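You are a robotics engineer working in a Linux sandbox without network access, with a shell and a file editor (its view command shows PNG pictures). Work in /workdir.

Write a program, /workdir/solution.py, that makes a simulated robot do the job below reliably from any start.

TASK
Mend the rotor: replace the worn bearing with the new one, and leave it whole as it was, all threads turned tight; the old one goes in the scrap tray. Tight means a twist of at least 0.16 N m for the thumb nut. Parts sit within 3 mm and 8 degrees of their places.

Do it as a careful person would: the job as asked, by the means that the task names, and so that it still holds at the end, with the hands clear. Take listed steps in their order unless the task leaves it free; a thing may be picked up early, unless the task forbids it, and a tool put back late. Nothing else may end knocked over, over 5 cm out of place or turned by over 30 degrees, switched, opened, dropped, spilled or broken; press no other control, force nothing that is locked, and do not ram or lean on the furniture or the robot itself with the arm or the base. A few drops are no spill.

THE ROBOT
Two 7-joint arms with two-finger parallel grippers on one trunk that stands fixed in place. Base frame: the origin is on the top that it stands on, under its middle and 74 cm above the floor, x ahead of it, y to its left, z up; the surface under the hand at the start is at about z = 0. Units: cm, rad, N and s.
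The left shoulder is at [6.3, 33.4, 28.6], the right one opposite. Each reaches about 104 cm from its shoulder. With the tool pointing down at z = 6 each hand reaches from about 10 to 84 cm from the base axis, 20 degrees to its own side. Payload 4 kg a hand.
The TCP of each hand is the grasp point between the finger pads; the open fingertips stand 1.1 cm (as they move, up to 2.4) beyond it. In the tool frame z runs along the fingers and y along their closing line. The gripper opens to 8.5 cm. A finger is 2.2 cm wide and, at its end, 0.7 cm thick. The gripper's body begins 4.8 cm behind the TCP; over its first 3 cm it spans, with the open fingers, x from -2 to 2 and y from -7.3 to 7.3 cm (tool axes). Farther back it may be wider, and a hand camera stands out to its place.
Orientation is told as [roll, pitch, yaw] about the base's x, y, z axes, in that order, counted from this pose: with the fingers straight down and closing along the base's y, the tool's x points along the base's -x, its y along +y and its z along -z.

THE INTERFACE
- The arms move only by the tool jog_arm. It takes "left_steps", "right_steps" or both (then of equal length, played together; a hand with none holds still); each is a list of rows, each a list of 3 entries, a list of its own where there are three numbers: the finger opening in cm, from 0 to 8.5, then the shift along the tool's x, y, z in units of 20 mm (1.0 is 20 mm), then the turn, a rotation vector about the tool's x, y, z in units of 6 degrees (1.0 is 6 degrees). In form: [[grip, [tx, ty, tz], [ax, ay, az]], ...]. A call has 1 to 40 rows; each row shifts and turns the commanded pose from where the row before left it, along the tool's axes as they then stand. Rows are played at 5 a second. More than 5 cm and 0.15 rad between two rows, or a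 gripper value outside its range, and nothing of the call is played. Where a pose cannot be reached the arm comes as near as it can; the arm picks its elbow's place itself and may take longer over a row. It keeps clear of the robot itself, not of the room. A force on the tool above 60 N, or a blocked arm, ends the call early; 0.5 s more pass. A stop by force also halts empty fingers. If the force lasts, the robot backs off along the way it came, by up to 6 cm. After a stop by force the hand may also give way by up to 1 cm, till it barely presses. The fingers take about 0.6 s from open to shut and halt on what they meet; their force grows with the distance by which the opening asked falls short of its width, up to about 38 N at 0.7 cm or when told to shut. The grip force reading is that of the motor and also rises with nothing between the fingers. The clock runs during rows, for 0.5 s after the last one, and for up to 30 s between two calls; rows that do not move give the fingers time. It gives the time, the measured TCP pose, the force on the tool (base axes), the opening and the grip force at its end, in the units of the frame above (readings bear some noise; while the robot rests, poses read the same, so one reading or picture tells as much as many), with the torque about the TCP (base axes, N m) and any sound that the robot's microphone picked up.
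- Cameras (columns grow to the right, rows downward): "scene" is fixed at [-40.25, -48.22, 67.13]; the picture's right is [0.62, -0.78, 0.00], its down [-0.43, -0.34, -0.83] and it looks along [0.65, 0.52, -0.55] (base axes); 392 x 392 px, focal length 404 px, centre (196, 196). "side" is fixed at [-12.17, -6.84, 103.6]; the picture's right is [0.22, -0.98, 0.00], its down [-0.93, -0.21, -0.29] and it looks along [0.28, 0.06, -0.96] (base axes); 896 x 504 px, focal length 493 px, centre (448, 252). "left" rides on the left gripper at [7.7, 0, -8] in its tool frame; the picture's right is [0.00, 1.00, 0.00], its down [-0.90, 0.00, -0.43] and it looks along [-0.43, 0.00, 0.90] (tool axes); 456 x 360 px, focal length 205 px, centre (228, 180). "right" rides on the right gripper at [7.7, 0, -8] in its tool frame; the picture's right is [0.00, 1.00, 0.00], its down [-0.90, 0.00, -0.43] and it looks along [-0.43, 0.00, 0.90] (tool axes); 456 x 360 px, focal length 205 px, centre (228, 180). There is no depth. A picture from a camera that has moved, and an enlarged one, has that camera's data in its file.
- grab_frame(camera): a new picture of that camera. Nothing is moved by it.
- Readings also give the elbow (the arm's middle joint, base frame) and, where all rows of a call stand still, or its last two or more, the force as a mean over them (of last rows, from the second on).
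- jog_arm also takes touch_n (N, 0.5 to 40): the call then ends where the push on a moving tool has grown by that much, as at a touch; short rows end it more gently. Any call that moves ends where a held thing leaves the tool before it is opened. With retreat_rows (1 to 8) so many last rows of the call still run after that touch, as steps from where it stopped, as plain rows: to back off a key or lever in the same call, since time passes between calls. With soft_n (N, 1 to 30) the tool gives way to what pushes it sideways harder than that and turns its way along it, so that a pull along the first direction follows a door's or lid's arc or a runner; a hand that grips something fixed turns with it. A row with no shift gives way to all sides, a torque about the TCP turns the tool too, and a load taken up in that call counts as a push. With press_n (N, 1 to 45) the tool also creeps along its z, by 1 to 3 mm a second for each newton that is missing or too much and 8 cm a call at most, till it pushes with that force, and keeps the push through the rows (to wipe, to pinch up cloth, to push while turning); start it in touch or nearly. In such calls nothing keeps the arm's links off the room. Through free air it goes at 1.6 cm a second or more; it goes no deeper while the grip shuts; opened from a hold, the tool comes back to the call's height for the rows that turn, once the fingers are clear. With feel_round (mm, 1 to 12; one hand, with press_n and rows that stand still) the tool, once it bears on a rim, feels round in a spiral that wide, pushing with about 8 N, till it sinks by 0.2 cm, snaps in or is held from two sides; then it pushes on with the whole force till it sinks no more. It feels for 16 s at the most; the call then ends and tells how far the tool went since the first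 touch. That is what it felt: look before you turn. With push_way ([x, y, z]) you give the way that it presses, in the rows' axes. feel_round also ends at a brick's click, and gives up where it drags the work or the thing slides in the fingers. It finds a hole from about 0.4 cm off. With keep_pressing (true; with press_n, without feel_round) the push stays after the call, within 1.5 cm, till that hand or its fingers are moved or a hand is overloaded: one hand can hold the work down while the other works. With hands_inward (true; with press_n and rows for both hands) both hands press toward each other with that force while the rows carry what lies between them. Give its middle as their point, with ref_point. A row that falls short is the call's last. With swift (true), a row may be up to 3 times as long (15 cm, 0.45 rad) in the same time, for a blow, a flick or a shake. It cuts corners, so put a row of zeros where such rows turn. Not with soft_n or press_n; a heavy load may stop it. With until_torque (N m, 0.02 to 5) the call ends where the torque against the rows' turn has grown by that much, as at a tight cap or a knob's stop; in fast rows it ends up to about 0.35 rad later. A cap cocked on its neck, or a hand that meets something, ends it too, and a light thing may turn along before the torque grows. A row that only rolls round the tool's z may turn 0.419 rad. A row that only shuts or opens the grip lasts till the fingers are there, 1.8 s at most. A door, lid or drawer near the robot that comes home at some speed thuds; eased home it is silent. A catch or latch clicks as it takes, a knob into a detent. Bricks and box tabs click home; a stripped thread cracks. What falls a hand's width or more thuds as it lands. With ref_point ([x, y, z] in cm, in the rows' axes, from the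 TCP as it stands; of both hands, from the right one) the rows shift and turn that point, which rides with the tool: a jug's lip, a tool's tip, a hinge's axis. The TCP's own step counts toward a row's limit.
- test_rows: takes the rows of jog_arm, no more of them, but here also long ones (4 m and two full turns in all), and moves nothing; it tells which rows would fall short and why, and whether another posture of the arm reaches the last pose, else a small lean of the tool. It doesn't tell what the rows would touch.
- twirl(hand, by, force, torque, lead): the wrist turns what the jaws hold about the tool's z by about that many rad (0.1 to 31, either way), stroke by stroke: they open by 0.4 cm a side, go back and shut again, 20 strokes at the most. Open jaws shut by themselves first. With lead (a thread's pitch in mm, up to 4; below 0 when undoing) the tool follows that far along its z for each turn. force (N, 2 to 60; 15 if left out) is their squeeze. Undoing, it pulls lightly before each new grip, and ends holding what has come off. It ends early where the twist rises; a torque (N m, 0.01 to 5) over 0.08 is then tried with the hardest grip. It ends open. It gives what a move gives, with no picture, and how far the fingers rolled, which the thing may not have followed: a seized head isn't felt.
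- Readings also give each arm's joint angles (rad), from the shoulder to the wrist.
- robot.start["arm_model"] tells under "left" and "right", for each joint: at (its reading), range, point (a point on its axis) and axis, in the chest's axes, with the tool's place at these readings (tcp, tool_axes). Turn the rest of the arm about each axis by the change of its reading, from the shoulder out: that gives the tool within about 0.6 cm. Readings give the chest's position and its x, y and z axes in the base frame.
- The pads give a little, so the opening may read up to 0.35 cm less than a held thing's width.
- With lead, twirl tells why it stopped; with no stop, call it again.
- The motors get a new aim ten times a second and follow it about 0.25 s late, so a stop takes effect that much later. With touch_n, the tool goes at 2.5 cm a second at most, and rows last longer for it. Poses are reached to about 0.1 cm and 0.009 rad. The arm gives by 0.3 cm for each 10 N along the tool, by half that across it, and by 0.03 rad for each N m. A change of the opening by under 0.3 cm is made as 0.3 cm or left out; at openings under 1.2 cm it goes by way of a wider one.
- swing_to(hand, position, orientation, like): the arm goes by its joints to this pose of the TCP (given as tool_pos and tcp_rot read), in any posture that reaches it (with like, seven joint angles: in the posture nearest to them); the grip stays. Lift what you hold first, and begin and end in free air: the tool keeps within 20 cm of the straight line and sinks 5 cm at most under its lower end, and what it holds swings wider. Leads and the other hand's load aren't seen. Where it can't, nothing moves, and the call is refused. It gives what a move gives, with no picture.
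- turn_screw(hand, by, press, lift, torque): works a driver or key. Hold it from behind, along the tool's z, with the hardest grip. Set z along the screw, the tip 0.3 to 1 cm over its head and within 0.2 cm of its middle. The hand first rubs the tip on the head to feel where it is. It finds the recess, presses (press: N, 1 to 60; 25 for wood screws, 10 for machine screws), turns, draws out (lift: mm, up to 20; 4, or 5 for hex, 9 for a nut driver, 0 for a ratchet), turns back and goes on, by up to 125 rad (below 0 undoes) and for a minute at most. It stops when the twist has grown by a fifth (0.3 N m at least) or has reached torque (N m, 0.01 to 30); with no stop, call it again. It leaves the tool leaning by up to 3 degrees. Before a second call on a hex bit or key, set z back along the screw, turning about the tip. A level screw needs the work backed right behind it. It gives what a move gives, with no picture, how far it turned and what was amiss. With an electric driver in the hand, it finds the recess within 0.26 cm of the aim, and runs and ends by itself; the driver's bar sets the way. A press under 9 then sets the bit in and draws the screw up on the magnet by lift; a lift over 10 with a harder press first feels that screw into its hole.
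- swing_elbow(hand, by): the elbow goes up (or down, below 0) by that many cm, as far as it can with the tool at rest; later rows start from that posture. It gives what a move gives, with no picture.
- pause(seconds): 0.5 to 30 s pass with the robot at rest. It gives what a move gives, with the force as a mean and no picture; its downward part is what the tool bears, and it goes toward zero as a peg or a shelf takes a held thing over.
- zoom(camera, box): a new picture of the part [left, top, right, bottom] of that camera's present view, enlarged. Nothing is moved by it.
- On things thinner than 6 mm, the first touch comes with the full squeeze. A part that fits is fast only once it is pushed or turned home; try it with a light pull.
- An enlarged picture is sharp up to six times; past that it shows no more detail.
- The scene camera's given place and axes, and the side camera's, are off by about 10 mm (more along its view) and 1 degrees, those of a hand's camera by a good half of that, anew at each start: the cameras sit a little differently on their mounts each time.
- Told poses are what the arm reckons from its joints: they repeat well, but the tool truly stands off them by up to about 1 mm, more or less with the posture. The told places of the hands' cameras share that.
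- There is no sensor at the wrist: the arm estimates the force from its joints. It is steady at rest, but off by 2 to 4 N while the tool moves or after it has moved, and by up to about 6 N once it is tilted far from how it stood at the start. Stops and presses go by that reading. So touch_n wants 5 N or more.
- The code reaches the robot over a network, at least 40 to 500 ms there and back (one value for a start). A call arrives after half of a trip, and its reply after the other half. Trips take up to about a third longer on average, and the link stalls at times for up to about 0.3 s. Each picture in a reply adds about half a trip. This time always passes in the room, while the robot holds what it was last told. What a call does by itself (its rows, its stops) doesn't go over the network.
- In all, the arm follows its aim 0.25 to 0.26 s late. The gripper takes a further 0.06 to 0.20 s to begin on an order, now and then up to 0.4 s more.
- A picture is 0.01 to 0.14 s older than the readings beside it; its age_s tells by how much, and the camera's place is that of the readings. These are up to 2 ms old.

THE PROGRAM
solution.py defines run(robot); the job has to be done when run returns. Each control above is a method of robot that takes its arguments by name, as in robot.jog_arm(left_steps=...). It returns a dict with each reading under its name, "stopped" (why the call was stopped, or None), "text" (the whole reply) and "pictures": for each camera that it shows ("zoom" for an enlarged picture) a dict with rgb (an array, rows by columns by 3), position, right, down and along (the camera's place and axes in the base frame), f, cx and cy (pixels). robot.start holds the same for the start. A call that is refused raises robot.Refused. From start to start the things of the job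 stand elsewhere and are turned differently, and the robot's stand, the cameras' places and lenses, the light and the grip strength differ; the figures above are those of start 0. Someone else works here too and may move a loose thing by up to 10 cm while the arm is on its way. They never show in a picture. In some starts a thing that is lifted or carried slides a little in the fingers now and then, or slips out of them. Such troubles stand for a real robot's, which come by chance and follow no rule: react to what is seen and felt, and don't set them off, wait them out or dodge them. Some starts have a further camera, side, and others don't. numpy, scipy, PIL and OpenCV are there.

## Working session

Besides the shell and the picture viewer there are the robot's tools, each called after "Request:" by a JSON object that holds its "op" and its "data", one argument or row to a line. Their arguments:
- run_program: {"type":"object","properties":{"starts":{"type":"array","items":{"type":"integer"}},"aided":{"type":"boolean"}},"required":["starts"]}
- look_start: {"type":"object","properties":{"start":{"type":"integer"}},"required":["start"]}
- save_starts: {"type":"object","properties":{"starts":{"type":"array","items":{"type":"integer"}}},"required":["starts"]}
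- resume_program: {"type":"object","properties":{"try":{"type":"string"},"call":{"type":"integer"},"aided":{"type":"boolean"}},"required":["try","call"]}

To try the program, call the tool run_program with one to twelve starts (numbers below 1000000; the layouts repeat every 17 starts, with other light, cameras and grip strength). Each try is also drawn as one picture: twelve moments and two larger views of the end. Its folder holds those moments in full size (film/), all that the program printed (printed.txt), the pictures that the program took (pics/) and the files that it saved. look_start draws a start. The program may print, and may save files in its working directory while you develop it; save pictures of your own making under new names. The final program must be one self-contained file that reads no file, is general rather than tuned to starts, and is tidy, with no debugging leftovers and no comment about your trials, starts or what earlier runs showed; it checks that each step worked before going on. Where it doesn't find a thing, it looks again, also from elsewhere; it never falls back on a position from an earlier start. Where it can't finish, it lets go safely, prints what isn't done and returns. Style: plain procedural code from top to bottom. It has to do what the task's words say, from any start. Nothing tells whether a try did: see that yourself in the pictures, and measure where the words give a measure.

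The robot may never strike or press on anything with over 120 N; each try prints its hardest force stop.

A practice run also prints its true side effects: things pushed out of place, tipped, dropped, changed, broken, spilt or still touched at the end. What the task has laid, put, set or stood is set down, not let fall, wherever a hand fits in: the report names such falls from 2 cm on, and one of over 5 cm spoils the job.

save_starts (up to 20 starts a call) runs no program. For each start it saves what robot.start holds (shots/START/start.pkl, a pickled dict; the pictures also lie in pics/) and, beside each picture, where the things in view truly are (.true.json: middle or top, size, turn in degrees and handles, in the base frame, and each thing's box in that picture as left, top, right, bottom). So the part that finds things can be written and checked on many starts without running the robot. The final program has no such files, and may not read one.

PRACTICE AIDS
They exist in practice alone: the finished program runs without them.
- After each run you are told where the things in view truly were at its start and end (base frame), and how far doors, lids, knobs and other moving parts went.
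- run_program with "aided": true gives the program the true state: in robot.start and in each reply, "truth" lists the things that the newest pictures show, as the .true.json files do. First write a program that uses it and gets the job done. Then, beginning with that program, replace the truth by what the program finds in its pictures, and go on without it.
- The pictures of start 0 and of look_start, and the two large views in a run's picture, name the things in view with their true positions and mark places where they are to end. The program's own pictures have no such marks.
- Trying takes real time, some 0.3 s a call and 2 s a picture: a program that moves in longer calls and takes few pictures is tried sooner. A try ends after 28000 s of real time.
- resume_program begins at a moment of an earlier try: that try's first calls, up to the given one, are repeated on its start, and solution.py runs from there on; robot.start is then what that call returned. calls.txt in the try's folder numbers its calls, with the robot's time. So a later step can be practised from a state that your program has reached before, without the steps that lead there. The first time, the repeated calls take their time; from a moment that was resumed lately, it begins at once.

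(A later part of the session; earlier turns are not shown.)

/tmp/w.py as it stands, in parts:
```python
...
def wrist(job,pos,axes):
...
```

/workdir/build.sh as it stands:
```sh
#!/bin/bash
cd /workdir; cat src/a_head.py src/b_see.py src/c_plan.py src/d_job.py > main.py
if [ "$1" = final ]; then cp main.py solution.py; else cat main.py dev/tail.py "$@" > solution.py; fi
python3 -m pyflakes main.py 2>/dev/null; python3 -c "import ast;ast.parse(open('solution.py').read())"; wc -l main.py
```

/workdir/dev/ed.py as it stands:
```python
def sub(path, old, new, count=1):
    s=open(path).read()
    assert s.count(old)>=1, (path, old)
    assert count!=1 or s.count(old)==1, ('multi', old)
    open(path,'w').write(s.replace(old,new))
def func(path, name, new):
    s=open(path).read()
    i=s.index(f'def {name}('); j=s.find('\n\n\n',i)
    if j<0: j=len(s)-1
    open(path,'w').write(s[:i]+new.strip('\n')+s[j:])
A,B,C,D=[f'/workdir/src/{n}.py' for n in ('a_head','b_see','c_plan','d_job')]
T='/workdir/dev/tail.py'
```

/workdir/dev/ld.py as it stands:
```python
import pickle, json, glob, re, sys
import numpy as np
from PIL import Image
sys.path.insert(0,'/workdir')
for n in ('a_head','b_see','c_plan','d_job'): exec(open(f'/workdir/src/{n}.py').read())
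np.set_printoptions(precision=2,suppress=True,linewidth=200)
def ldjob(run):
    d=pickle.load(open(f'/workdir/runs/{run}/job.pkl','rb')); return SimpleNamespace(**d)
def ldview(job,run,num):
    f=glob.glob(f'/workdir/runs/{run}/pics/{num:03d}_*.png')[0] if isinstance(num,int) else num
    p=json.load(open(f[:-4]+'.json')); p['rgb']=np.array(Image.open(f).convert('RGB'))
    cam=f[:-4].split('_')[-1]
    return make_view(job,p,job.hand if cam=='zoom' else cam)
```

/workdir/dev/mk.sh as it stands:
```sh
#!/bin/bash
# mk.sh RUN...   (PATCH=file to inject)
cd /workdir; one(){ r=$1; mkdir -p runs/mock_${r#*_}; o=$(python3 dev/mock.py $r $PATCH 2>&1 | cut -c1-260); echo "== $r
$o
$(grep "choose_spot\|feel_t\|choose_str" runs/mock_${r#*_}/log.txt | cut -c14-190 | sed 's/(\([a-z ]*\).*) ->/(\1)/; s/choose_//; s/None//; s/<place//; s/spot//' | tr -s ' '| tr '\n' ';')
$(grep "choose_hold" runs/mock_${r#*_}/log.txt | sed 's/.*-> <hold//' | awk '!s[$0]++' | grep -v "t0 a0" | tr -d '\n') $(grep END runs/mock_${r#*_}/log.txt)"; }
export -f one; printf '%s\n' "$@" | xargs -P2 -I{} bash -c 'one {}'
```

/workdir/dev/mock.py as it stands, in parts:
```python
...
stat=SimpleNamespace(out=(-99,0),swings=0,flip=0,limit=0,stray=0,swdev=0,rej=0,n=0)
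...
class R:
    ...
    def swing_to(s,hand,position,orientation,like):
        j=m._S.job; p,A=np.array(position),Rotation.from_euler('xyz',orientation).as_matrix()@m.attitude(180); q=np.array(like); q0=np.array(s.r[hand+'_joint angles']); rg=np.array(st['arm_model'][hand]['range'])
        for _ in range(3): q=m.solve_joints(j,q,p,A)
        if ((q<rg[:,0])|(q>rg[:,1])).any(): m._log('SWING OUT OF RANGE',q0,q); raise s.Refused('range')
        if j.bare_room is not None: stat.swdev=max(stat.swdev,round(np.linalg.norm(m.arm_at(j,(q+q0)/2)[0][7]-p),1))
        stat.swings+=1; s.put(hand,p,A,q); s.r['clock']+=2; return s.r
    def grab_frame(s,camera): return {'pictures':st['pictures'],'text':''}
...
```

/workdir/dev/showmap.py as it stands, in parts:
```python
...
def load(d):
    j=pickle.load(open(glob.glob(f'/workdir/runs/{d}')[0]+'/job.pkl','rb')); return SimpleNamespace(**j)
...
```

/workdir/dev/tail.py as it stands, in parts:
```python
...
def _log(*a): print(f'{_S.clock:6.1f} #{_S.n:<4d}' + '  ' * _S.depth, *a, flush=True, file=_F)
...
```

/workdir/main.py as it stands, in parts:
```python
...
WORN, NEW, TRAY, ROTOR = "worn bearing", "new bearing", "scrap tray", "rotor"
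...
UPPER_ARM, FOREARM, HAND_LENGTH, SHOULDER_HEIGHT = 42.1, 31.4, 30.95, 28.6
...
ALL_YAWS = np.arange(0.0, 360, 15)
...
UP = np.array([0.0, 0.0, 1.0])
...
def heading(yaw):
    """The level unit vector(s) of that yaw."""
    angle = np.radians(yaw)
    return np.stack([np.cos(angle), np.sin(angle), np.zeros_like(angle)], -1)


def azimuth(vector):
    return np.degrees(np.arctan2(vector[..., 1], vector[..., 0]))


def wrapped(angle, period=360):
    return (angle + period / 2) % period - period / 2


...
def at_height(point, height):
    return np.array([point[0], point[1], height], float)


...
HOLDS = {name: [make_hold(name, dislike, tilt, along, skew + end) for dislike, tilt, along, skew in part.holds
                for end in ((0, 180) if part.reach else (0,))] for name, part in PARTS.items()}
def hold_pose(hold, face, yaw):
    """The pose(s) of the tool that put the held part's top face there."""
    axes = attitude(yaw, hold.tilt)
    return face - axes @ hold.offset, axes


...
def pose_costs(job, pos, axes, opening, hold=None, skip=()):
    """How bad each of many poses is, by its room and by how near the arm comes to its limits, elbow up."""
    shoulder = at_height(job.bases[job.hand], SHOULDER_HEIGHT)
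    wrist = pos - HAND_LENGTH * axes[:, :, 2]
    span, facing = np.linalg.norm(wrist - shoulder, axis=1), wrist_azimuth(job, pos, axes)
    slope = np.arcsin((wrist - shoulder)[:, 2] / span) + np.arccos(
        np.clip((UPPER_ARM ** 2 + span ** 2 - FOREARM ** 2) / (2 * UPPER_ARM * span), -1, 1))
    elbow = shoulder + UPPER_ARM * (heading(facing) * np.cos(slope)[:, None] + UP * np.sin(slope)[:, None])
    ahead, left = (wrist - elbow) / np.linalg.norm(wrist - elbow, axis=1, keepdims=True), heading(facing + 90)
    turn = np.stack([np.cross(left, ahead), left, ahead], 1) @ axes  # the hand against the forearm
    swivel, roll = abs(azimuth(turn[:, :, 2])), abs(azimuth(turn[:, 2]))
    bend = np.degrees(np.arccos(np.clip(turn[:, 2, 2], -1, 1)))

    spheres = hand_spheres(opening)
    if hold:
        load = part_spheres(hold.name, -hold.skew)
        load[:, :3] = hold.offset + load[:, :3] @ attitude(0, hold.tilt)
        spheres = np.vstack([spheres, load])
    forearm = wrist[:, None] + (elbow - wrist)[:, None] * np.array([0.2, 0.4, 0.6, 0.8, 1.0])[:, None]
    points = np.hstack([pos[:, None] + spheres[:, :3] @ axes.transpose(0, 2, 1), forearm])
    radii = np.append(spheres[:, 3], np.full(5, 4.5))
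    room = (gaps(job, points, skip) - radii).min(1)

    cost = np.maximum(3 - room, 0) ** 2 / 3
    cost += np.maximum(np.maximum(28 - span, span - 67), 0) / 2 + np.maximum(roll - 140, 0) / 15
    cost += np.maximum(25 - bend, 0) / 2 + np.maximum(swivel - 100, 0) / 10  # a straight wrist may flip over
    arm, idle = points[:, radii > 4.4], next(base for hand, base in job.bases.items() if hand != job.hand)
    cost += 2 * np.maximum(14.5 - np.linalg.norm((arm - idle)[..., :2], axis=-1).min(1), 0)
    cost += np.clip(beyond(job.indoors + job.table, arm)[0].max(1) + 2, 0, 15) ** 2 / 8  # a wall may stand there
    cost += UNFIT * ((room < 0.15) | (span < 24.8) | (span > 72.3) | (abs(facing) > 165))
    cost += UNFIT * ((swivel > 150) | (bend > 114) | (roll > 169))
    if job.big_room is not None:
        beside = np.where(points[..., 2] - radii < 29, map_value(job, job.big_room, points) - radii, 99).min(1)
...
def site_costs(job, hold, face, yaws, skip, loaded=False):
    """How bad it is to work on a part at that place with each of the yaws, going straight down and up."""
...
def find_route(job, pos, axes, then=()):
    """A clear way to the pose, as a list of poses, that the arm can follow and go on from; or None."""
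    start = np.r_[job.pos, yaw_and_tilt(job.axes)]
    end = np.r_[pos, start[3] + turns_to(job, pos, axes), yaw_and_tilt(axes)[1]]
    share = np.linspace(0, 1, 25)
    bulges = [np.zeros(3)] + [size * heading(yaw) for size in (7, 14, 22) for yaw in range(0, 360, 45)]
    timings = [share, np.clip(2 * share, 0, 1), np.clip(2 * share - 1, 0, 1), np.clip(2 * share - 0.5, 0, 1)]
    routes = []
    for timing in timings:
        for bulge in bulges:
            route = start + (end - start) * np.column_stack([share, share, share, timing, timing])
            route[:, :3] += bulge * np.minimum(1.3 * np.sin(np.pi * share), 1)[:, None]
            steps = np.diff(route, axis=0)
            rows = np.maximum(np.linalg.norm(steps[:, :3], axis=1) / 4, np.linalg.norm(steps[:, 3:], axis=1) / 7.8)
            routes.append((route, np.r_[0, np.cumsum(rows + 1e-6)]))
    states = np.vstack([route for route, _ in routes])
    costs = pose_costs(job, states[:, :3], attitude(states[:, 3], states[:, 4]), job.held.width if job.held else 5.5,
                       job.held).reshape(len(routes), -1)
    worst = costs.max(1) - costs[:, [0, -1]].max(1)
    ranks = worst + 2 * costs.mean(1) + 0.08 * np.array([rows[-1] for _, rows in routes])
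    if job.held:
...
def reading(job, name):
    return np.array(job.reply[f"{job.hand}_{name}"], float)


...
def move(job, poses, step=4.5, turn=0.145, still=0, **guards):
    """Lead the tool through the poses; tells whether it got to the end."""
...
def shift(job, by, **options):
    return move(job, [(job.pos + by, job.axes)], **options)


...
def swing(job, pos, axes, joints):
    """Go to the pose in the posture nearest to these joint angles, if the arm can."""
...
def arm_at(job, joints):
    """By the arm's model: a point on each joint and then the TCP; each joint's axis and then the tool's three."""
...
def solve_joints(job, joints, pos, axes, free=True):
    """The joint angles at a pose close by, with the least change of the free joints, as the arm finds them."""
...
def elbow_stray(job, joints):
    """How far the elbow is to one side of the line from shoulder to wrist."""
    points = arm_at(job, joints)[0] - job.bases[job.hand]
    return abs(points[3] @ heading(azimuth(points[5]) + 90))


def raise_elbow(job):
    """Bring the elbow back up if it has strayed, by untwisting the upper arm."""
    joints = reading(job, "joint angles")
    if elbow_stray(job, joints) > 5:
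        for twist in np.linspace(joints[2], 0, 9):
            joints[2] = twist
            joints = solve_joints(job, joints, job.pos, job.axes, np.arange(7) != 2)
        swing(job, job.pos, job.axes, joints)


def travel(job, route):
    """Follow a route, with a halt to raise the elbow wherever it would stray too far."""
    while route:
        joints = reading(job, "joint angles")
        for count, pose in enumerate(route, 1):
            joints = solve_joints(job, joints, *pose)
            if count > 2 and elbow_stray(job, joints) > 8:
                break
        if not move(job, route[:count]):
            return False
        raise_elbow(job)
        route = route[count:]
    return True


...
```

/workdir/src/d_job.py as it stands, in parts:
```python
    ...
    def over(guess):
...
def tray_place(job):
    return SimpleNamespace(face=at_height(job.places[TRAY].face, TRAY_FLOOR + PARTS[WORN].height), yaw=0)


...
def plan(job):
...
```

```bash
cd /workdir; grep -v "find_face\|arm_yaw" runs/014_start6/log.txt | cut -c1-220 | sed -n '/carry(worn/,/carry(new/p' | grep "approach\|!!"; cat > /tmp/w2.py <<'E'
exec(open('/tmp/w.py').read().split("job=SimpleNamespace")[0])
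job=SimpleNamespace(**pickle.load(open('runs/mock_start6/plan.pkl','rb')))
np.set_printoptions(precision=0,suppress=True,linewidth=220)
job.places={n:p for n,p in job.places.items() if n in (TRAY,NEW)}; job.places.update(job.spots)
print(ALL_YAWS)
f=tray_place(job).face
for hold in HOLDS[WORN]:
    print(hold.tilt); print(' cost',np.minimum(site_costs(job,hold,f,ALL_YAWS,[],True),99))
    for z in (None,19.5):
        pos,axes=hold_pose(hold,f,ALL_YAWS)
        if z: pos[:,2]=z
        e=wrist(job,pos,axes); print(' c   ',np.minimum(pose_costs(job,pos,axes,5.5,hold),99)); print(' span',np.linalg.norm(pos-HAND_LENGTH*axes[:,:,2]-at_height(job.bases[job.hand],SHOULDER_HEIGHT),axis=1)); print(' bend',e[:,1]); print(' q7  ',e[:,2]); print(' b   ',e[:,0])
E
python3 /tmp/w2.py
```

```text
 465.4 #301        approach(<hold worn bearing t-30 a0 s0>, [15.16 10.05  4.7 ], <(24,)>, [rotor]) -> 105.00 q=[ 1.18  0.66 -0.03  1.28  0.02  1.2   0.63]
 469.8 #304      approach(<hold worn bearing t-30 a0 s0>, [15.16 10.05  4.7 ], <(24,)>, [rotor], 3.20) -> 105.00 q=[ 0.61  0.61 -0.69  2.29 -0.65 -0.07  1.36]
 556.1 #380        approach(<hold worn bearing t-30 a0 s0>, [  4.12 -15.89   1.6 ], <(24,)>, []) -> 210.00 q=[ 0.33 -0.03 -0.02  2.28 -0.3   1.34  2.67]
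 561.4 #383      approach(<hold worn bearing t-30 a0 s0>, [  4.12 -15.89   1.6 ], <(24,)>, [], 3.30) -> 210.00 q=[ 0.86  0.61 -0.34  2.4  -0.22  0.6   2.69]
[  0.  15.  30.  45.  60.  75.  90. 105. 120. 135. 150. 165. 180. 195. 210. 225. 240. 255. 270. 285. 300. 315. 330. 345.]
0
 cost [99. 99. 99. 99. 99. 99. 99. 99. 99. 99. 99. 99. 99. 99. 99. 99. 99. 99. 99. 99. 99. 99. 99. 99.]
 c    [99. 99. 99. 99. 99. 99. 99. 99. 99. 99. 99. 99. 99. 99. 99. 99. 99. 99. 99. 99. 99. 99. 99. 99.]
 span [18. 18. 18. 18. 18. 18. 18. 18. 18. 18. 18. 18. 18. 18. 18. 18. 18. 18. 18. 18. 18. 18. 18. 18.]
 bend [8. 8. 8. 8. 8. 8. 8. 8. 8. 8. 8. 8. 8. 8. 8. 8. 8. 8. 8. 8. 8. 8. 8. 8.]
 q7   [ -84.  -99. -114. -129. -144. -159. -174.  171.  156.  141.  126.  111.   96.   81.   66.   51.   36.   21.    6.   -9.  -24.  -39.  -54.  -69.]
 b    [ 180.  180.  180.  180.  180.  180.  180. -180. -180.  180. -180. -180.  180.  180.  180.  180.  180.  180.  180.  180.  180.  180.  180.  180.]
 c    [ 2.  2.  2.  2.  2.  2.  2.  2.  2.  2.  2.  2.  2.  2.  2.  2.  3.  4. 55. 55.  3.  2.  2.  2.]
 span [28. 28. 28. 28. 28. 28. 28. 28. 28. 28. 28. 28. 28. 28. 28. 28. 28. 28. 28. 28. 28. 28. 28. 28.]
 bend [51. 51. 51. 51. 51. 51. 51. 51. 51. 51. 51. 51. 51. 51. 51. 51. 51. 51. 51. 51. 51. 51. 51. 51.]
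 q7   [  96.   81.   66.   51.   36.   21.    6.   -9.  -24.  -39.  -54.  -69.  -84.  -99. -114. -129. -144. -159. -174.  171.  156.  141.  126.  111.]
 b    [ 0. -0.  0.  0.  0.  0.  0.  0.  0.  0.  0.  0.  0.  0.  0.  0.  0.  0.  0.  0.  0.  0.  0.  0.]
-30
 cost [69. 99. 99. 89. 99. 99. 99. 99. 90. 71. 61. 99. 99. 55. 54. 54. 54. 55. 55. 99. 99. 99. 66. 69.]
 c    [69. 69. 73. 89. 99. 99. 99. 99. 90. 71. 61. 56. 55. 55. 54. 54. 54. 55. 55. 99. 99. 99. 66. 69.]
 span [25. 22. 18. 15. 11.  6.  3.  3.  7. 11. 15. 19. 22. 25. 28. 30. 32. 33. 33. 33. 33. 32. 30. 28.]
 bend [28. 25. 26. 35. 79. 81. 79. 80. 81. 61. 33. 25. 25. 28. 32. 35. 38. 40. 41. 41. 40. 38. 35. 31.]
 q7   [-175. -161. -139. -115.  -83.  -96. -130.  120.   94.   93.  118.  143.  164.  177. -177. -175. -176. -177. -179.  179.  177.  175.  175.  178.]
 b    [ -48.  -68.  -96. -126. -150. -150. -154.  152.  150.  146.  122.   92.   65.   46.   32.   23.   15.    9.    3.   -3.  -10.  -16.  -24.  -34.]
 c    [ 3.  4.  6. 57. 60. 77. 92. 91. 81. 61. 53.  1.  0.  1.  1.  1.  2. 52. 53. 53. 99. 60.  3.  1.]
 span [31. 28. 25. 23. 21. 19. 18. 18. 19. 21. 23. 26. 28. 31. 33. 35. 36. 37. 38. 38. 37. 36. 35. 33.]
 bend [64. 62. 59. 57. 56. 55. 48. 51. 55. 56. 57. 59. 62. 65. 67. 70. 72. 73. 74. 74. 73. 71. 69. 67.]
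 q7   [ 151.  146.  140.  134.  126.  113.   81.  -90. -116. -127. -135. -141. -146. -151. -156. -161. -167. -172. -178.  177.  171.  166.  161.  156.]
 b    [-23. -27. -30. -34. -36. -38. -36.  37.  38.  36.  33.  30.  26.  22.  18.  14.  10.   6.   2.  -2.  -6. -10. -14. -19.]
-40
 cost [93. 97. 99. 89. 92. 99. 99. 99. 99. 91. 70. 99. 54. 54. 54. 55. 55. 55. 99. 99. 99. 99. 85. 87.]
 c    [93. 56. 99. 89. 92. 99. 99. 99. 99. 91. 70. 57.  5. 54. 54. 55. 55. 55. 99. 99. 99. 99. 85. 87.]
 span [28. 25. 21. 17. 12.  8.  4.  5.  9. 13. 18. 22. 26. 29. 32. 34. 36. 37. 38. 38. 37. 36. 34. 32.]
 bend [38. 33. 30. 32. 49. 80. 81. 81. 79. 44. 31. 30. 34. 38. 43. 47. 50. 52. 53. 53. 52. 49. 46. 42.]
 q7   [-177. -167. -149. -120.  -84.  -53.  -26.   33.   55.   90.  125.  152.  169.  178. -178. -176. -176. -177. -179.  179.  177.  176.  176.  178.]
 b    [ -40.  -54.  -75. -104. -134. -148. -161.  157.  147.  130.   99.   71.   52.   38.   28.   20.   14.    8.    2.   -3.   -9.  -15.  -21.  -29.]
 c    [10. 14. 17. 67. 66. 70. 78. 77. 67. 59. 55.  2.  1.  1.  1.  2. 52. 52. 53. 55. 99. 70.  4.  5.]
 span [32. 29. 26. 22. 19. 17. 15. 15. 17. 20. 23. 26. 29. 32. 35. 37. 39. 40. 41. 41. 40. 39. 37. 35.]
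 bend [69. 66. 63. 61. 60. 64. 76. 73. 63. 60. 61. 64. 67. 70. 73. 76. 78. 80. 81. 81. 80. 78. 76. 73.]
 q7   [ 159.  157.  155.  153.  152.  151.  162. -158. -151. -152. -154. -155. -157. -159. -162. -165. -169. -174. -178.  177.  173.  169.  165.  162.]
 b    [-25. -29. -33. -37. -38. -36. -19.  23.  37.  38.  36.  32.  28.  24.  20.  15.  11.   6.   2.  -3.  -7. -11. -16. -20.]
```

```bash
cd /workdir; export OMP_NUM_THREADS=1; cat > /tmp/e.py <<'E'
import sys; sys.path.insert(0,'/workdir/dev')
from ed import *
sub(C,'''    ahead, left = (wrist - elbow) / np.linalg.norm(wrist - elbow, axis=1, keepdims=True), heading(facing + 90)
    turn = np.stack([np.cross(left, ahead), left, ahead], 1) @ axes  # the hand against the forearm
    swivel, roll = abs(azimuth(turn[:, :, 2])), abs(azimuth(turn[:, 2]))
    bend = np.degrees(np.arccos(np.clip(turn[:, 2, 2], -1, 1)))
''','''    ahead, left = (wrist - elbow) / FOREARM, heading(facing + 90)
    fingers = (np.stack([np.cross(left, ahead), left, ahead], 1) * axes[:, None, :, 2]).sum(2)  # seen from the forearm
    swivel, bend = abs(azimuth(fingers)), np.degrees(np.arccos(np.clip(fingers[:, 2], -1, 1)))
    roll = abs(wrapped(azimuth(axes[:, :, 1]) + 90 - facing))
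''')
sub(C,'''    bulges = [np.zeros(3)] + [size * heading(yaw) for size in (7, 14, 22) for yaw in range(0, 360, 45)]
    timings = [share, np.clip(2 * share, 0, 1), np.clip(2 * share - 1, 0, 1), np.clip(2 * share - 0.5, 0, 1)]
    routes = []
    for timing in timings:
        for bulge in bulges:
            route = start + (end - start) * np.column_stack([share, share, share, timing, timing])
            route[:, :3] += bulge * np.minimum(1.3 * np.sin(np.pi * share), 1)[:, None]
''','''    bulges = [(0, 0)] + [(size, yaw) for size in (7, 14, 22, 30) for yaw in range(0, 360, 45)]
    routes = []
    for timing in np.clip([share, 2 * share, 2 * share - 1, 2 * share - 0.5], 0, 1):
        for size, yaw in bulges:
            progress = np.clip(0.5 + (share - 0.5) * (1 + size / 45), 0, 1)
            route = start + (end - start) * np.column_stack([progress, progress, share, timing, timing])
            route[:, :3] += size * heading(yaw) * np.minimum(1.3 * np.sin(np.pi * share), 1)[:, None]
''')
E
python3 /tmp/e.py; ./build.sh; dev/mk.sh 015_start{12,3,20} 014_start6 | cut -c1-700
```

```text
1422 main.py
== 015_start3
Stopped: there is no room to lay down the rinse arm.
Not done: fit the rinse arm; start the thumb nut; tighten the thumb nut; check the rotor.
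The rinse arm stays in the hand.
{'out': ((5.0), 341, [[2.0, 36.0], [21.0, 26.0]]), 'swings': 26, 'flip': (404), 'limit': 0, 'stray': 13, 'swdev': (3.3), 'rej': 102, 'n': 1364}
 strokes() <hold thumb nut t-40 a0 s0> [-185.57 -105.57]; feel_table() ; feel_table() True ; (wash arm) [18.48 15.08 2.6 ] 60.0>; feel_table() ; feel_table() ; feel_table() True ; (rinse arm) [ 42.48 -36.92 2. ] 105.0>; (thumb nut) [ 30.48 -16.92 1.7 ] 0.0>; feel_table() ; feel_table() ; (slide ring) [18.48 1.08 0.8 ] 0.0>; feel_table() ; (spacer) [ 28.48 -10.92 2. ] 0.0>;
 wash arm t-18 a3.6 s0>  rinse arm t-30 a0 s202>  slide ring t-40 a0 s0>  spacer t-40 a0 s0>  worn bearing t-40 a0 s0>  new bearing t-40 a0 s0>  rinse arm t-30 a3.5 s0>   456.5 #485  END real 25 cpu 22
== 015_start12
The rotor is mended and the worn bearing lies in the scrap tray.
{'out': ((2.7), 43, [[6.0, -35.0], [7.0, -8.0]]), 'swings': 11, 'flip': (0), 'limit': 0, 'stray': 11, 'swdev': (1.5), 'rej': 0, 'n': 1737}
 strokes() <hold thumb nut t0 a0 s0> [ 92.89 252.89]; (wash arm) [23.46 15.81 2.6 ] 30.0>; feel_table() True ; (rinse arm) [-8.54 19.81 2. ] 255.0>; (thumb nut) [21.46 23.81 1.7 ] 0.0>; (slide ring) [15.46 19.81 0.8 ] 0.0>; (spacer) [21.46 29.81 2. ] 0.0>; (new bearing) [17.46 33.81 1.2 ] 0.0>;
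 wash arm t0 a3.8 s0>  worn bearing t-30 a0 s0>  new bearing t-30 a0 s0>   478.0 #453  END real 24 cpu 23
== 014_start6
The rotor is mended and the worn bearing lies in the scrap tray.
{'out': ((8.2), 109, [[13.0, -28.0], [34.0, -16.0]]), 'swings': 6, 'flip': (0), 'limit': 0, 'stray': 11, 'swdev': (1.1), 'rej': 0, 'n': 1949}
 strokes() <hold thumb nut t0 a0 s0> [-32.01 187.99]; feel_table() False ; feel_table() False ; feel_table() False ; feel_table() True ; (wash arm) [25.16 20.05 2.6 ] 105.0>; feel_table() ; feel_table() True ; (rinse arm) [29.16 -1.95 2. ] 225.0>; (thumb nut) [ 1.16 18.05 1.7 ] 0.0>; feel_table() ; feel_table() False ; feel_table() True ; (slide ring) [-8.84 26.05 0.8 ] 0.0>; (spacer) [-4.84 20.05 2. ] 0.0>;
 wash arm t0 a3.8 s0>  worn bearing t-30 a0 s0>  new bearing t-30 a0 s0>   484.6 #429  END real 16 cpu 16
== 015_start20
The rotor is mended and the worn bearing lies in the scrap tray.
{'out': ((7.2), 526, [[-8.0, 26.0], [6.0, 10.0]]), 'swings': 38, 'flip': (19), 'limit': 2, 'stray': 14, 'swdev': (8.4), 'rej': 9, 'n': 1703}
 strokes() <hold thumb nut t-40 a0 s0> [-185.69 -105.69]; feel_table() True ; (wash arm) [-13.64 -14.92 2.6 ] 195.0>; (rinse arm) [10.36 15.08 2. ] 180.0>; feel_table() ; feel_table() ; (thumb nut) [18.36 1.08 1.7 ] 0.0>; feel_table() ; feel_table() ; feel_table() False ; feel_table() ; feel_table() ; (slide ring) [ 26.36 -20.92 0.8 ] 0.0>; feel_table() ; feel_table() ; feel_table() ; feel_table() False ; feel_table() ; (spacer) [16.36 9.08 2. ] 0.0>;
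 wash arm t-18 a3.6 s0>  rinse arm t-30 a0 s202>  slide ring t-40 a0 s0>  spacer t-40 a0 s0>  worn bearing t-40 a0 s0>  new bearing t-40 a0 s0>  thumb nut t-40 a0 s0>   578.0 #485  END real 21 cpu 18
```

```bash
cd /workdir; grep "approach.*\(3\.[23]0\|99\|2\.00\))\|elbow\|carry(\|LIMIT\|SWING" runs/mock_start3/log.txt | sed -n '/carry(spacer, lay/,$p' | cut -c1-200 | sed 's/  */ /g' | head -60;  grep -B3 -A3 "LIMIT" runs/mock_start20/log.txt | cut -c1-200 | sed 's/  */ /g'
```

```text
 271.0 #227 carry(spacer, lay_aside)
 276.9 #231 elbow [24.1, 11.3, 59.8] -> [14.7, 8.8, 61.9] dp [0. 0. 0.] dt 2.0 [ 0.9 0.74 -0.59 1.53 0.82 0.34 -0.48] [ 1.24 0.66 0. 1.55 -0.48 0.27 0.61] []
 280.2 #233 elbow [22.5, 15.7, 63.2] -> [14.0, 13.1, 64.8] dp [0. 0. 0.] dt 2.0 [ 0.84 0.61 -0.57 1.78 -0.45 0.32 1.13] [ 1.21 0.54 0. 1.79 -1.08 0.52 1.64] []
 281.8 #235 approach(<hold spacer t-40 a0 s0>, [ 10.48 -24.92 9.3 ], <(24,)>, [rotor], 3.20) -> 240.00 q=[ 1.1 0.63 -0.16 1.9 -1.27 0.45 2.02]
 290.9 #242 elbow [7.9, 4.3, 59.3] -> [16.0, 7.7, 60.7] dp [0. 0. 0.] dt 2.0 [ 1.53 0.75 0.55 1.47 -0.92 0.41 0.7 ] [ 1.21 0.7 -0. 1.46 0.06 0.28 -0.08] []
 294.2 #244 elbow [6.2, 3.6, 58.7] -> [14.7, 6.6, 60.2] dp [0. 0. 0.] dt 2.0 [ 1.59 0.77 0.56 1.44 0. 0.42 -0.61] [ 1.27 0.72 -0. 1.42 0.79 0.54 -1.2 ] []
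 297.4 #246 approach(<hold spacer t-40 a0 s0>, [ 28.48 -10.92 2. ], <(24,)>, [spacer], 3.30) -> 15.00 q=[ 1.7 0.87 0.29 1.7 0.64 0.85 -2.25]
 303.8 #250 carry(wash arm, lay_aside)
 307.0 #254 approach(<hold wash arm t-18 a3.6 s0>, [ 10.48 -24.92 7.3 ], [-45.], [rotor], 3.20) -> -45.00 q=[ 1.59 0.66 -0.13 1.66 0.53 0.69 -1.29]
 317.6 #262 approach(<hold wash arm t-18 a3.6 s0>, [18.48 15.08 2.6 ], [60.], [wash arm], 3.30) -> 60.00 q=[ 1.6 0.51 0.29 2.32 0.14 0.56 -2.5 ]
 324.0 #266 carry(worn bearing, scrap)
 331.3 #270 elbow [18.8, 18.5, 65.9] -> [9.7, 17.3, 67.5] dp [0. 0. 0.] dt 2.0 [ 0.88 0.49 -0.67 2. 0.82 0.16 -0.48] [ 1.37 0.39 0. 2.01 -1.05 0.22 1.29] []
 333.5 #272 approach(<hold worn bearing t-40 a0 s0>, [ 10.48 -24.92 4.7 ], <(24,)>, [rotor], 3.20) -> 240.00 q=[ 0.91 0.77 -0.44 1.91 -1.34 0.24 2.2 ]
 348.1 #302 approach(<hold worn bearing t-40 a0 s0>, [16.87 -9.96 1.6 ], <(24,)>, [], 3.30) -> 0.00 q=[ 1.78 0.8 -0.02 1.88 -2.2 -0.91 0.58]
 357.1 #310 carry(new bearing, mount)
 360.7 #314 approach(<hold new bearing t-40 a0 s0>, [ 33.1 -32.7 1.2], <(24,)>, [new bearing], 3.20) -> 330.00 q=[ 1.49 0.97 0.15 1.43 -2.15 -0.49 1.4 ]
 368.5 #347 approach(<hold new bearing t-40 a0 s0>, [ 10.48 -24.92 4.7 ], <(24,)>, [rotor], 99) -> 300.00 q=[ 1.72 0.47 0. 1.92 -1.94 -0.44 1.43]
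 378.8 #353 carry(wash arm, mount)
 383.6 #357 approach(<hold wash arm t-18 a3.6 s0>, [18.48 15.08 2.6 ], [60.], [wash arm], 3.20) -> 60.00 q=[ 1.61 0.51 0.3 2.32 -3.01 -0.56 0.64]
 393.4 #367 approach(<hold wash arm t-18 a3.6 s0>, [ 10.48 -24.92 7.3 ], [-45.], [rotor], 99) -> -45.00 q=[ 1.56 0.55 -0.18 1.56 -2.7 -0.9 1.97]
 403.1 #373 carry(spacer, mount)
 406.5 #377 approach(<hold spacer t-40 a0 s0>, [ 28.47 -10.92 2. ], <(24,)>, [spacer], 3.20) -> 15.00 q=[ 1.71 0.87 0.3 1.7 -2.51 -0.84 0.9 ]
 414.5 #404 approach(<hold spacer t-40 a0 s0>, [ 10.48 -24.92 9.3 ], <(24,)>, [rotor], 99) -> 300.00 q=[ 1.79 0.47 0.11 1.93 -2. -0.4 1.47]
 422.8 #410 carry(slide ring, mount)
 428.1 #414 elbow [-0.8, 10.2, 63.3] -> [5.5, 10.1, 63.9] dp [0. 0. 0.] dt 2.0 [ 1.89 0.6 0.41 1.72 -2.85 -1.35 0.73] [ 1.62 0.58 0. 1.71 -2.69 -1.42 0.54] []
 429.4 #415 approach(<hold slide ring t-40 a0 s0>, [18.48 1.08 0.8 ], <(24,)>, [slide ring], 3.20) -> 45.00 q=[ 1.63 0.83 0.02 1.79 -2.65 -1.12 0.39]
 438.4 #442 approach(<hold slide ring t-40 a0 s0>, [ 10.48 -24.92 10.1 ], <(24,)>, [rotor], 99) -> 300.00 q=[ 1.55 0.48 -0.23 1.92 -1.83 -0.54 1.36]
 446.1 #448 carry(rinse arm, mount)
 450.6 #452 elbow [26.7, 6.0, 53.3] -> [20.4, 3.6, 54.9] dp [0. 0. 0.] dt 2.0 [ 0.93 0.95 -0.51 0.94 -2.45 -0.87 2.59] [ 1.13 0.89 -0. 0.95 -3. -0.78 2.86] []
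 451.7 #453 approach(<hold rinse arm t-30 a0 s202>, [ 42.48 -36.93 2. ], [-53.], [rinse arm], 3.20) -> -53.00 q=[ 1.15 1.04 0.03 1.09 -2.98 -0.5 2.81]
 306.5 #264 lay_aside()
 310.4 #267 elbow [-0.3, 10.8, 63.8] -> [9.3, 12.6, 65.3] dp [0. 0. 0.] dt 2.0 [ 1.88 0.57 0.65 1.85 -0.93 0.19 0.59] [ 1.43 0.51 -0. 1.84 1. 0.21 -1.21] []
 315.2 #269 approach(<hold spacer t-40 a0 s0>, [16.36 9.08 2. ], <(24,)>, [spacer], 3.30) -> 0.00 q=[ 2.24 0.69 0.36 2.48 1.03 0.5 -2.96]
 316.9 #270 LIMIT [ 2.3 0.86 0.44 2.48 1.17 0.34 -3.15]
 319.2 #271 lower(3.13) -> 0.00 p=[15.48 9.08 3.13] F=[0. 0. 0.] M=[0. 0. 0.3] w=2.7 g=30.0 
 319.2 #271 LIMIT [ 2.29 0.83 0.43 2.48 1.14 0.36 -3.12]
 319.9 #272 let_go() -> None Mz=0.0 spacer: 
 321.6 #273 end lay_aside -> True 
 321.6 #273 carry(wash arm, lay_aside)
```

```bash
cd /workdir; export OMP_NUM_THREADS=1; cat > /tmp/e.py <<'E'
import sys; sys.path.insert(0,'/workdir/dev')
from ed import *
sub(C,'''    fingers = (np.stack([np.cross(left, ahead), left, ahead], 1) * axes[:, None, :, 2]).sum(2)  # seen from the forearm
    swivel, bend = abs(azimuth(fingers)), np.degrees(np.arccos(np.clip(fingers[:, 2], -1, 1)))
    roll = abs(wrapped(azimuth(axes[:, :, 1]) + 90 - facing))
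''','''    turn = np.stack([np.cross(left, ahead), left, ahead], 1) @ axes  # of the hand against the forearm
    swivel, bend = abs(azimuth(turn[:, :, 2])), np.degrees(np.arccos(np.clip(turn[:, 2, 2], -1, 1)))
    roll = abs(wrapped(azimuth(axes[:, :, 1]) + 90 - facing))
''')
sub(C,'''np.maximum(roll - 140, 0) / 15''','''np.maximum(abs(azimuth(turn[:, 2])) - 140, 0) / 12''')
func(C,'raise_elbow','''def right_arm_posture(job):
    """Bring the elbow back up if it has strayed, by untwisting the upper arm, and the wrist if it has flipped over."""
    joints, pose = reading(job, "joint angles"), (job.pos, job.axes)
    if elbow_stray(job, joints) < 5 and joints[5] > 0:
        return
    for twist in np.linspace(joints[2], 0, 9):
        joints[2] = twist
        joints = solve_joints(job, joints, *pose, np.arange(7) != 2)
    if joints[5] > 0:
        return swing(job, *pose, joints)
    joints[4:] = wrapped(joints[4:] * [1, -1, 1] + [np.pi, 0, np.pi], 2 * np.pi)
    shift(job, 5 * UP)
    swing(job, job.pos, job.axes, joints)
    move(job, [pose])
''')
s=open(C).read().replace('right_arm_posture','mend_posture').replace('raise_elbow(job)','mend_posture(job)'); open(C,'w').write(s)
sub(C,'''with a halt to raise the elbow wherever it would stray too far''','''with a halt to mend the posture wherever the elbow would stray or the wrist flip''')
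sub(C,'''if count > 2 and elbow_stray(job, joints) > 8:''','''if count > 2 and (elbow_stray(job, joints) > 8 or joints[5] < 0):''')
sub('/workdir/dev/mock.py','''        stat.swings+=1;''','''        P=np.array([m.arm_at(j,q0+(q-q0)*f)[0][7] for f in np.linspace(0,1,9)])-p
        if j.bare_room is not None and np.linalg.norm(P,axis=1).max()>2.5: m._log('DEV',P[np.linalg.norm(P,axis=1).argmax()].round(1),'dip',P[:,2].min().round(1),'at',p.round(),j.held and j.held.name,q0,q)
        stat.swings+=1;''')
E
python3 /tmp/e.py; ./build.sh; dev/mk.sh 015_start{3,20} | cut -c1-700; grep -h "DEV\|LIMIT\|SWING" runs/mock_start{3,20}/log.txt | sed 's/  */ /g' | cut -c1-200
```

```text
1428 main.py
== 015_start20
The rotor is mended and the worn bearing lies in the scrap tray.
{'out': ((3.0), 479, [[19.0, 26.0], [14.0, 2.0]]), 'swings': 43, 'flip': (30), 'limit': 0, 'stray': 17, 'swdev': (9.9), 'rej': 11, 'n': 1746}
 strokes() <hold thumb nut t-40 a0 s0> [-185.69 -105.69]; feel_table() True ; (wash arm) [-13.64 -14.92 2.6 ] 195.0>; feel_table() False ; feel_table() ; feel_table() ; feel_table() True ; (rinse arm) [ 42.36 -36.92 2. ] 105.0>; (thumb nut) [ 30.36 -16.92 1.7 ] 0.0>; feel_table() ; feel_table() False ; (slide ring) [14.36 13.08 0.8 ] 0.0>; feel_table() ; (spacer) [ 34.36 -20.92 2. ] 0.0>;
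 wash arm t-18 a3.6 s0>  rinse arm t-30 a0 s202>  slide ring t-40 a0 s0>  spacer t-40 a0 s0>  worn bearing t-40 a0 s0>  new bearing t-40 a0 s0>  thumb nut t-40 a0 s0>   599.5 #488  END real 20 cpu 19
== 015_start3
The rotor is mended and the worn bearing lies in the scrap tray.
{'out': ((4.0), 367, [[-4.0, 3.0], [-12.0, -26.0]]), 'swings': 42, 'flip': (30), 'limit': 0, 'stray': 14, 'swdev': (9.5), 'rej': 8, 'n': 1700}
 strokes() <hold thumb nut t-40 a0 s0> [-185.57 -105.57]; feel_table() ; feel_table() True ; (wash arm) [ -9.52 -12.92 2.6 ] 195.0>; feel_table() ; feel_table() ; feel_table() False ; feel_table() True ; (rinse arm) [ 42.48 -36.92 2. ] 105.0>; (thumb nut) [ 30.48 -16.92 1.7 ] 0.0>; feel_table() ; (slide ring) [14.48 13.08 0.8 ] 0.0>; feel_table() ; (spacer) [ 34.48 -20.92 2. ] 0.0>;
 wash arm t-18 a3.6 s0>  rinse arm t-30 a0 s202>  slide ring t-40 a0 s0>  spacer t-40 a0 s0>  worn bearing t-40 a0 s0>  new bearing t-40 a0 s0>  thumb nut t-40 a0 s0>   587.7 #482  END real 20 cpu 18
 232.8 #201 DEV [-1.2 1.3 -2.2] dip -2.2 at [ 27. -25. 20.] None [ 0.75 0.6 -0.65 1.77 0.88 0.34 -0.6 ] [ 1.18 0.51 0. 1.79 -0.4 0.25 0.53]
 277.6 #235 DEV [-8.4 -2. -1.4] dip -2.5 at [ 17. -15. 24.] slide ring [ 2.27 0.24 0.88 2.16 -2.67 -0.2 2.27] [ 1.55 0.19 0.02 2.14 1.07 0.36 -1.45]
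 299.7 #247 DEV [ 9.4 1.4 -1. ] dip -2.4 at [ 17. -19. 24.] None [ 0.67 0.35 -0.65 2.01 2.76 -0.23 -2.33] [ 1.23 0.27 0.06 2.03 -1.04 0.4 1.41]
 364.8 #301 DEV [-0.8 2.6 -3.6] dip -3.6 at [ 21. -18. 23.] worn bearing [ 2.13 0.4 0.94 2.09 -0.86 0.17 0.51] [ 1.42 0.3 -0. 2.07 1.13 0.26 -1.4 ]
 392.5 #329 DEV [-1.1 0.8 -2.2] dip -2.2 at [ 38. -40. 20.] new bearing [ 0.82 0.94 -0.63 1.13 0.66 0.53 -0.18] [ 1.1 0.85 0. 1.15 -0.33 0.48 0.47]
 473.4 #393 DEV [-8.4 -2. -1.4] dip -2.5 at [ 17. -15. 24.] None [ 2.27 0.24 0.88 2.16 -2.67 -0.2 2.27] [ 1.55 0.19 0.02 2.14 1.07 0.36 -1.45]
 493.9 #406 DEV [ 9.4 1.4 -1. ] dip -2.4 at [ 17. -19. 24.] slide ring [ 0.67 0.35 -0.65 2.01 2.76 -0.23 -2.33] [ 1.23 0.27 0.06 2.03 -1.04 0.4 1.4 ]
 536.9 #443 DEV [-0.4 1.8 -2.4] dip -2.4 at [ 30. -24. 20.] None [ 1.75 0.58 0.69 1.82 -0.67 0.28 0.29] [ 1.28 0.51 -0. 1.8 0.75 0.29 -1. ]
 241.3 #203 DEV [-1.2 1.3 -2.2] dip -2.2 at [ 27. -25. 20.] None [ 0.74 0.6 -0.65 1.77 0.88 0.34 -0.6 ] [ 1.18 0.5 0. 1.79 -0.41 0.25 0.54]
 284.3 #236 DEV [-0.1 2.2 -2.4] dip -2.4 at [ 21. -26. 20.] slide ring [ 1.81 0.53 0.59 1.9 -1.07 0.18 0.8 ] [ 1.39 0.49 -0. 1.88 1.01 0.16 -1.17]
 307.1 #248 DEV [ 9.8 -0.9 1.3] dip -2.0 at [ 17. -19. 24.] None [ 0.77 0.32 -0.52 2.02 2.55 -0.26 -2.14] [ 1.23 0.27 0.06 2.03 -1.04 0.39 1.4 ]
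 374.3 #306 DEV [-0.8 2.4 -3.4] dip -3.4 at [ 21. -18. 23.] worn bearing [ 2.12 0.39 0.92 2.09 -0.81 0.16 0.47] [ 1.42 0.3 -0. 2.07 1.13 0.25 -1.4 ]
 402.0 #334 DEV [-1.1 0.8 -2.2] dip -2.2 at [ 38. -40. 20.] new bearing [ 0.82 0.94 -0.63 1.14 0.66 0.53 -0.18] [ 1.1 0.85 0. 1.15 -0.33 0.48 0.47]
 485.0 #399 DEV [-8.4 -2. -1.5] dip -2.6 at [ 17. -15. 24.] None [ 2.28 0.24 0.89 2.16 -2.67 -0.2 2.27] [ 1.55 0.19 0.01 2.14 1.07 0.36 -1.45]
 505.5 #412 DEV [ 9.4 1.3 -1. ] dip -2.4 at [ 17. -19. 24.] slide ring [ 0.67 0.34 -0.65 2.01 2.76 -0.23 -2.33] [ 1.23 0.27 0.06 2.03 -1.04 0.39 1.4 ]
 548.7 #449 DEV [-0.4 1.8 -2.4] dip -2.4 at [ 29. -24. 20.] None [ 1.74 0.57 0.69 1.82 -0.66 0.27 0.27] [ 1.28 0.51 -0. 1.8 0.75 0.29 -1. ]
```

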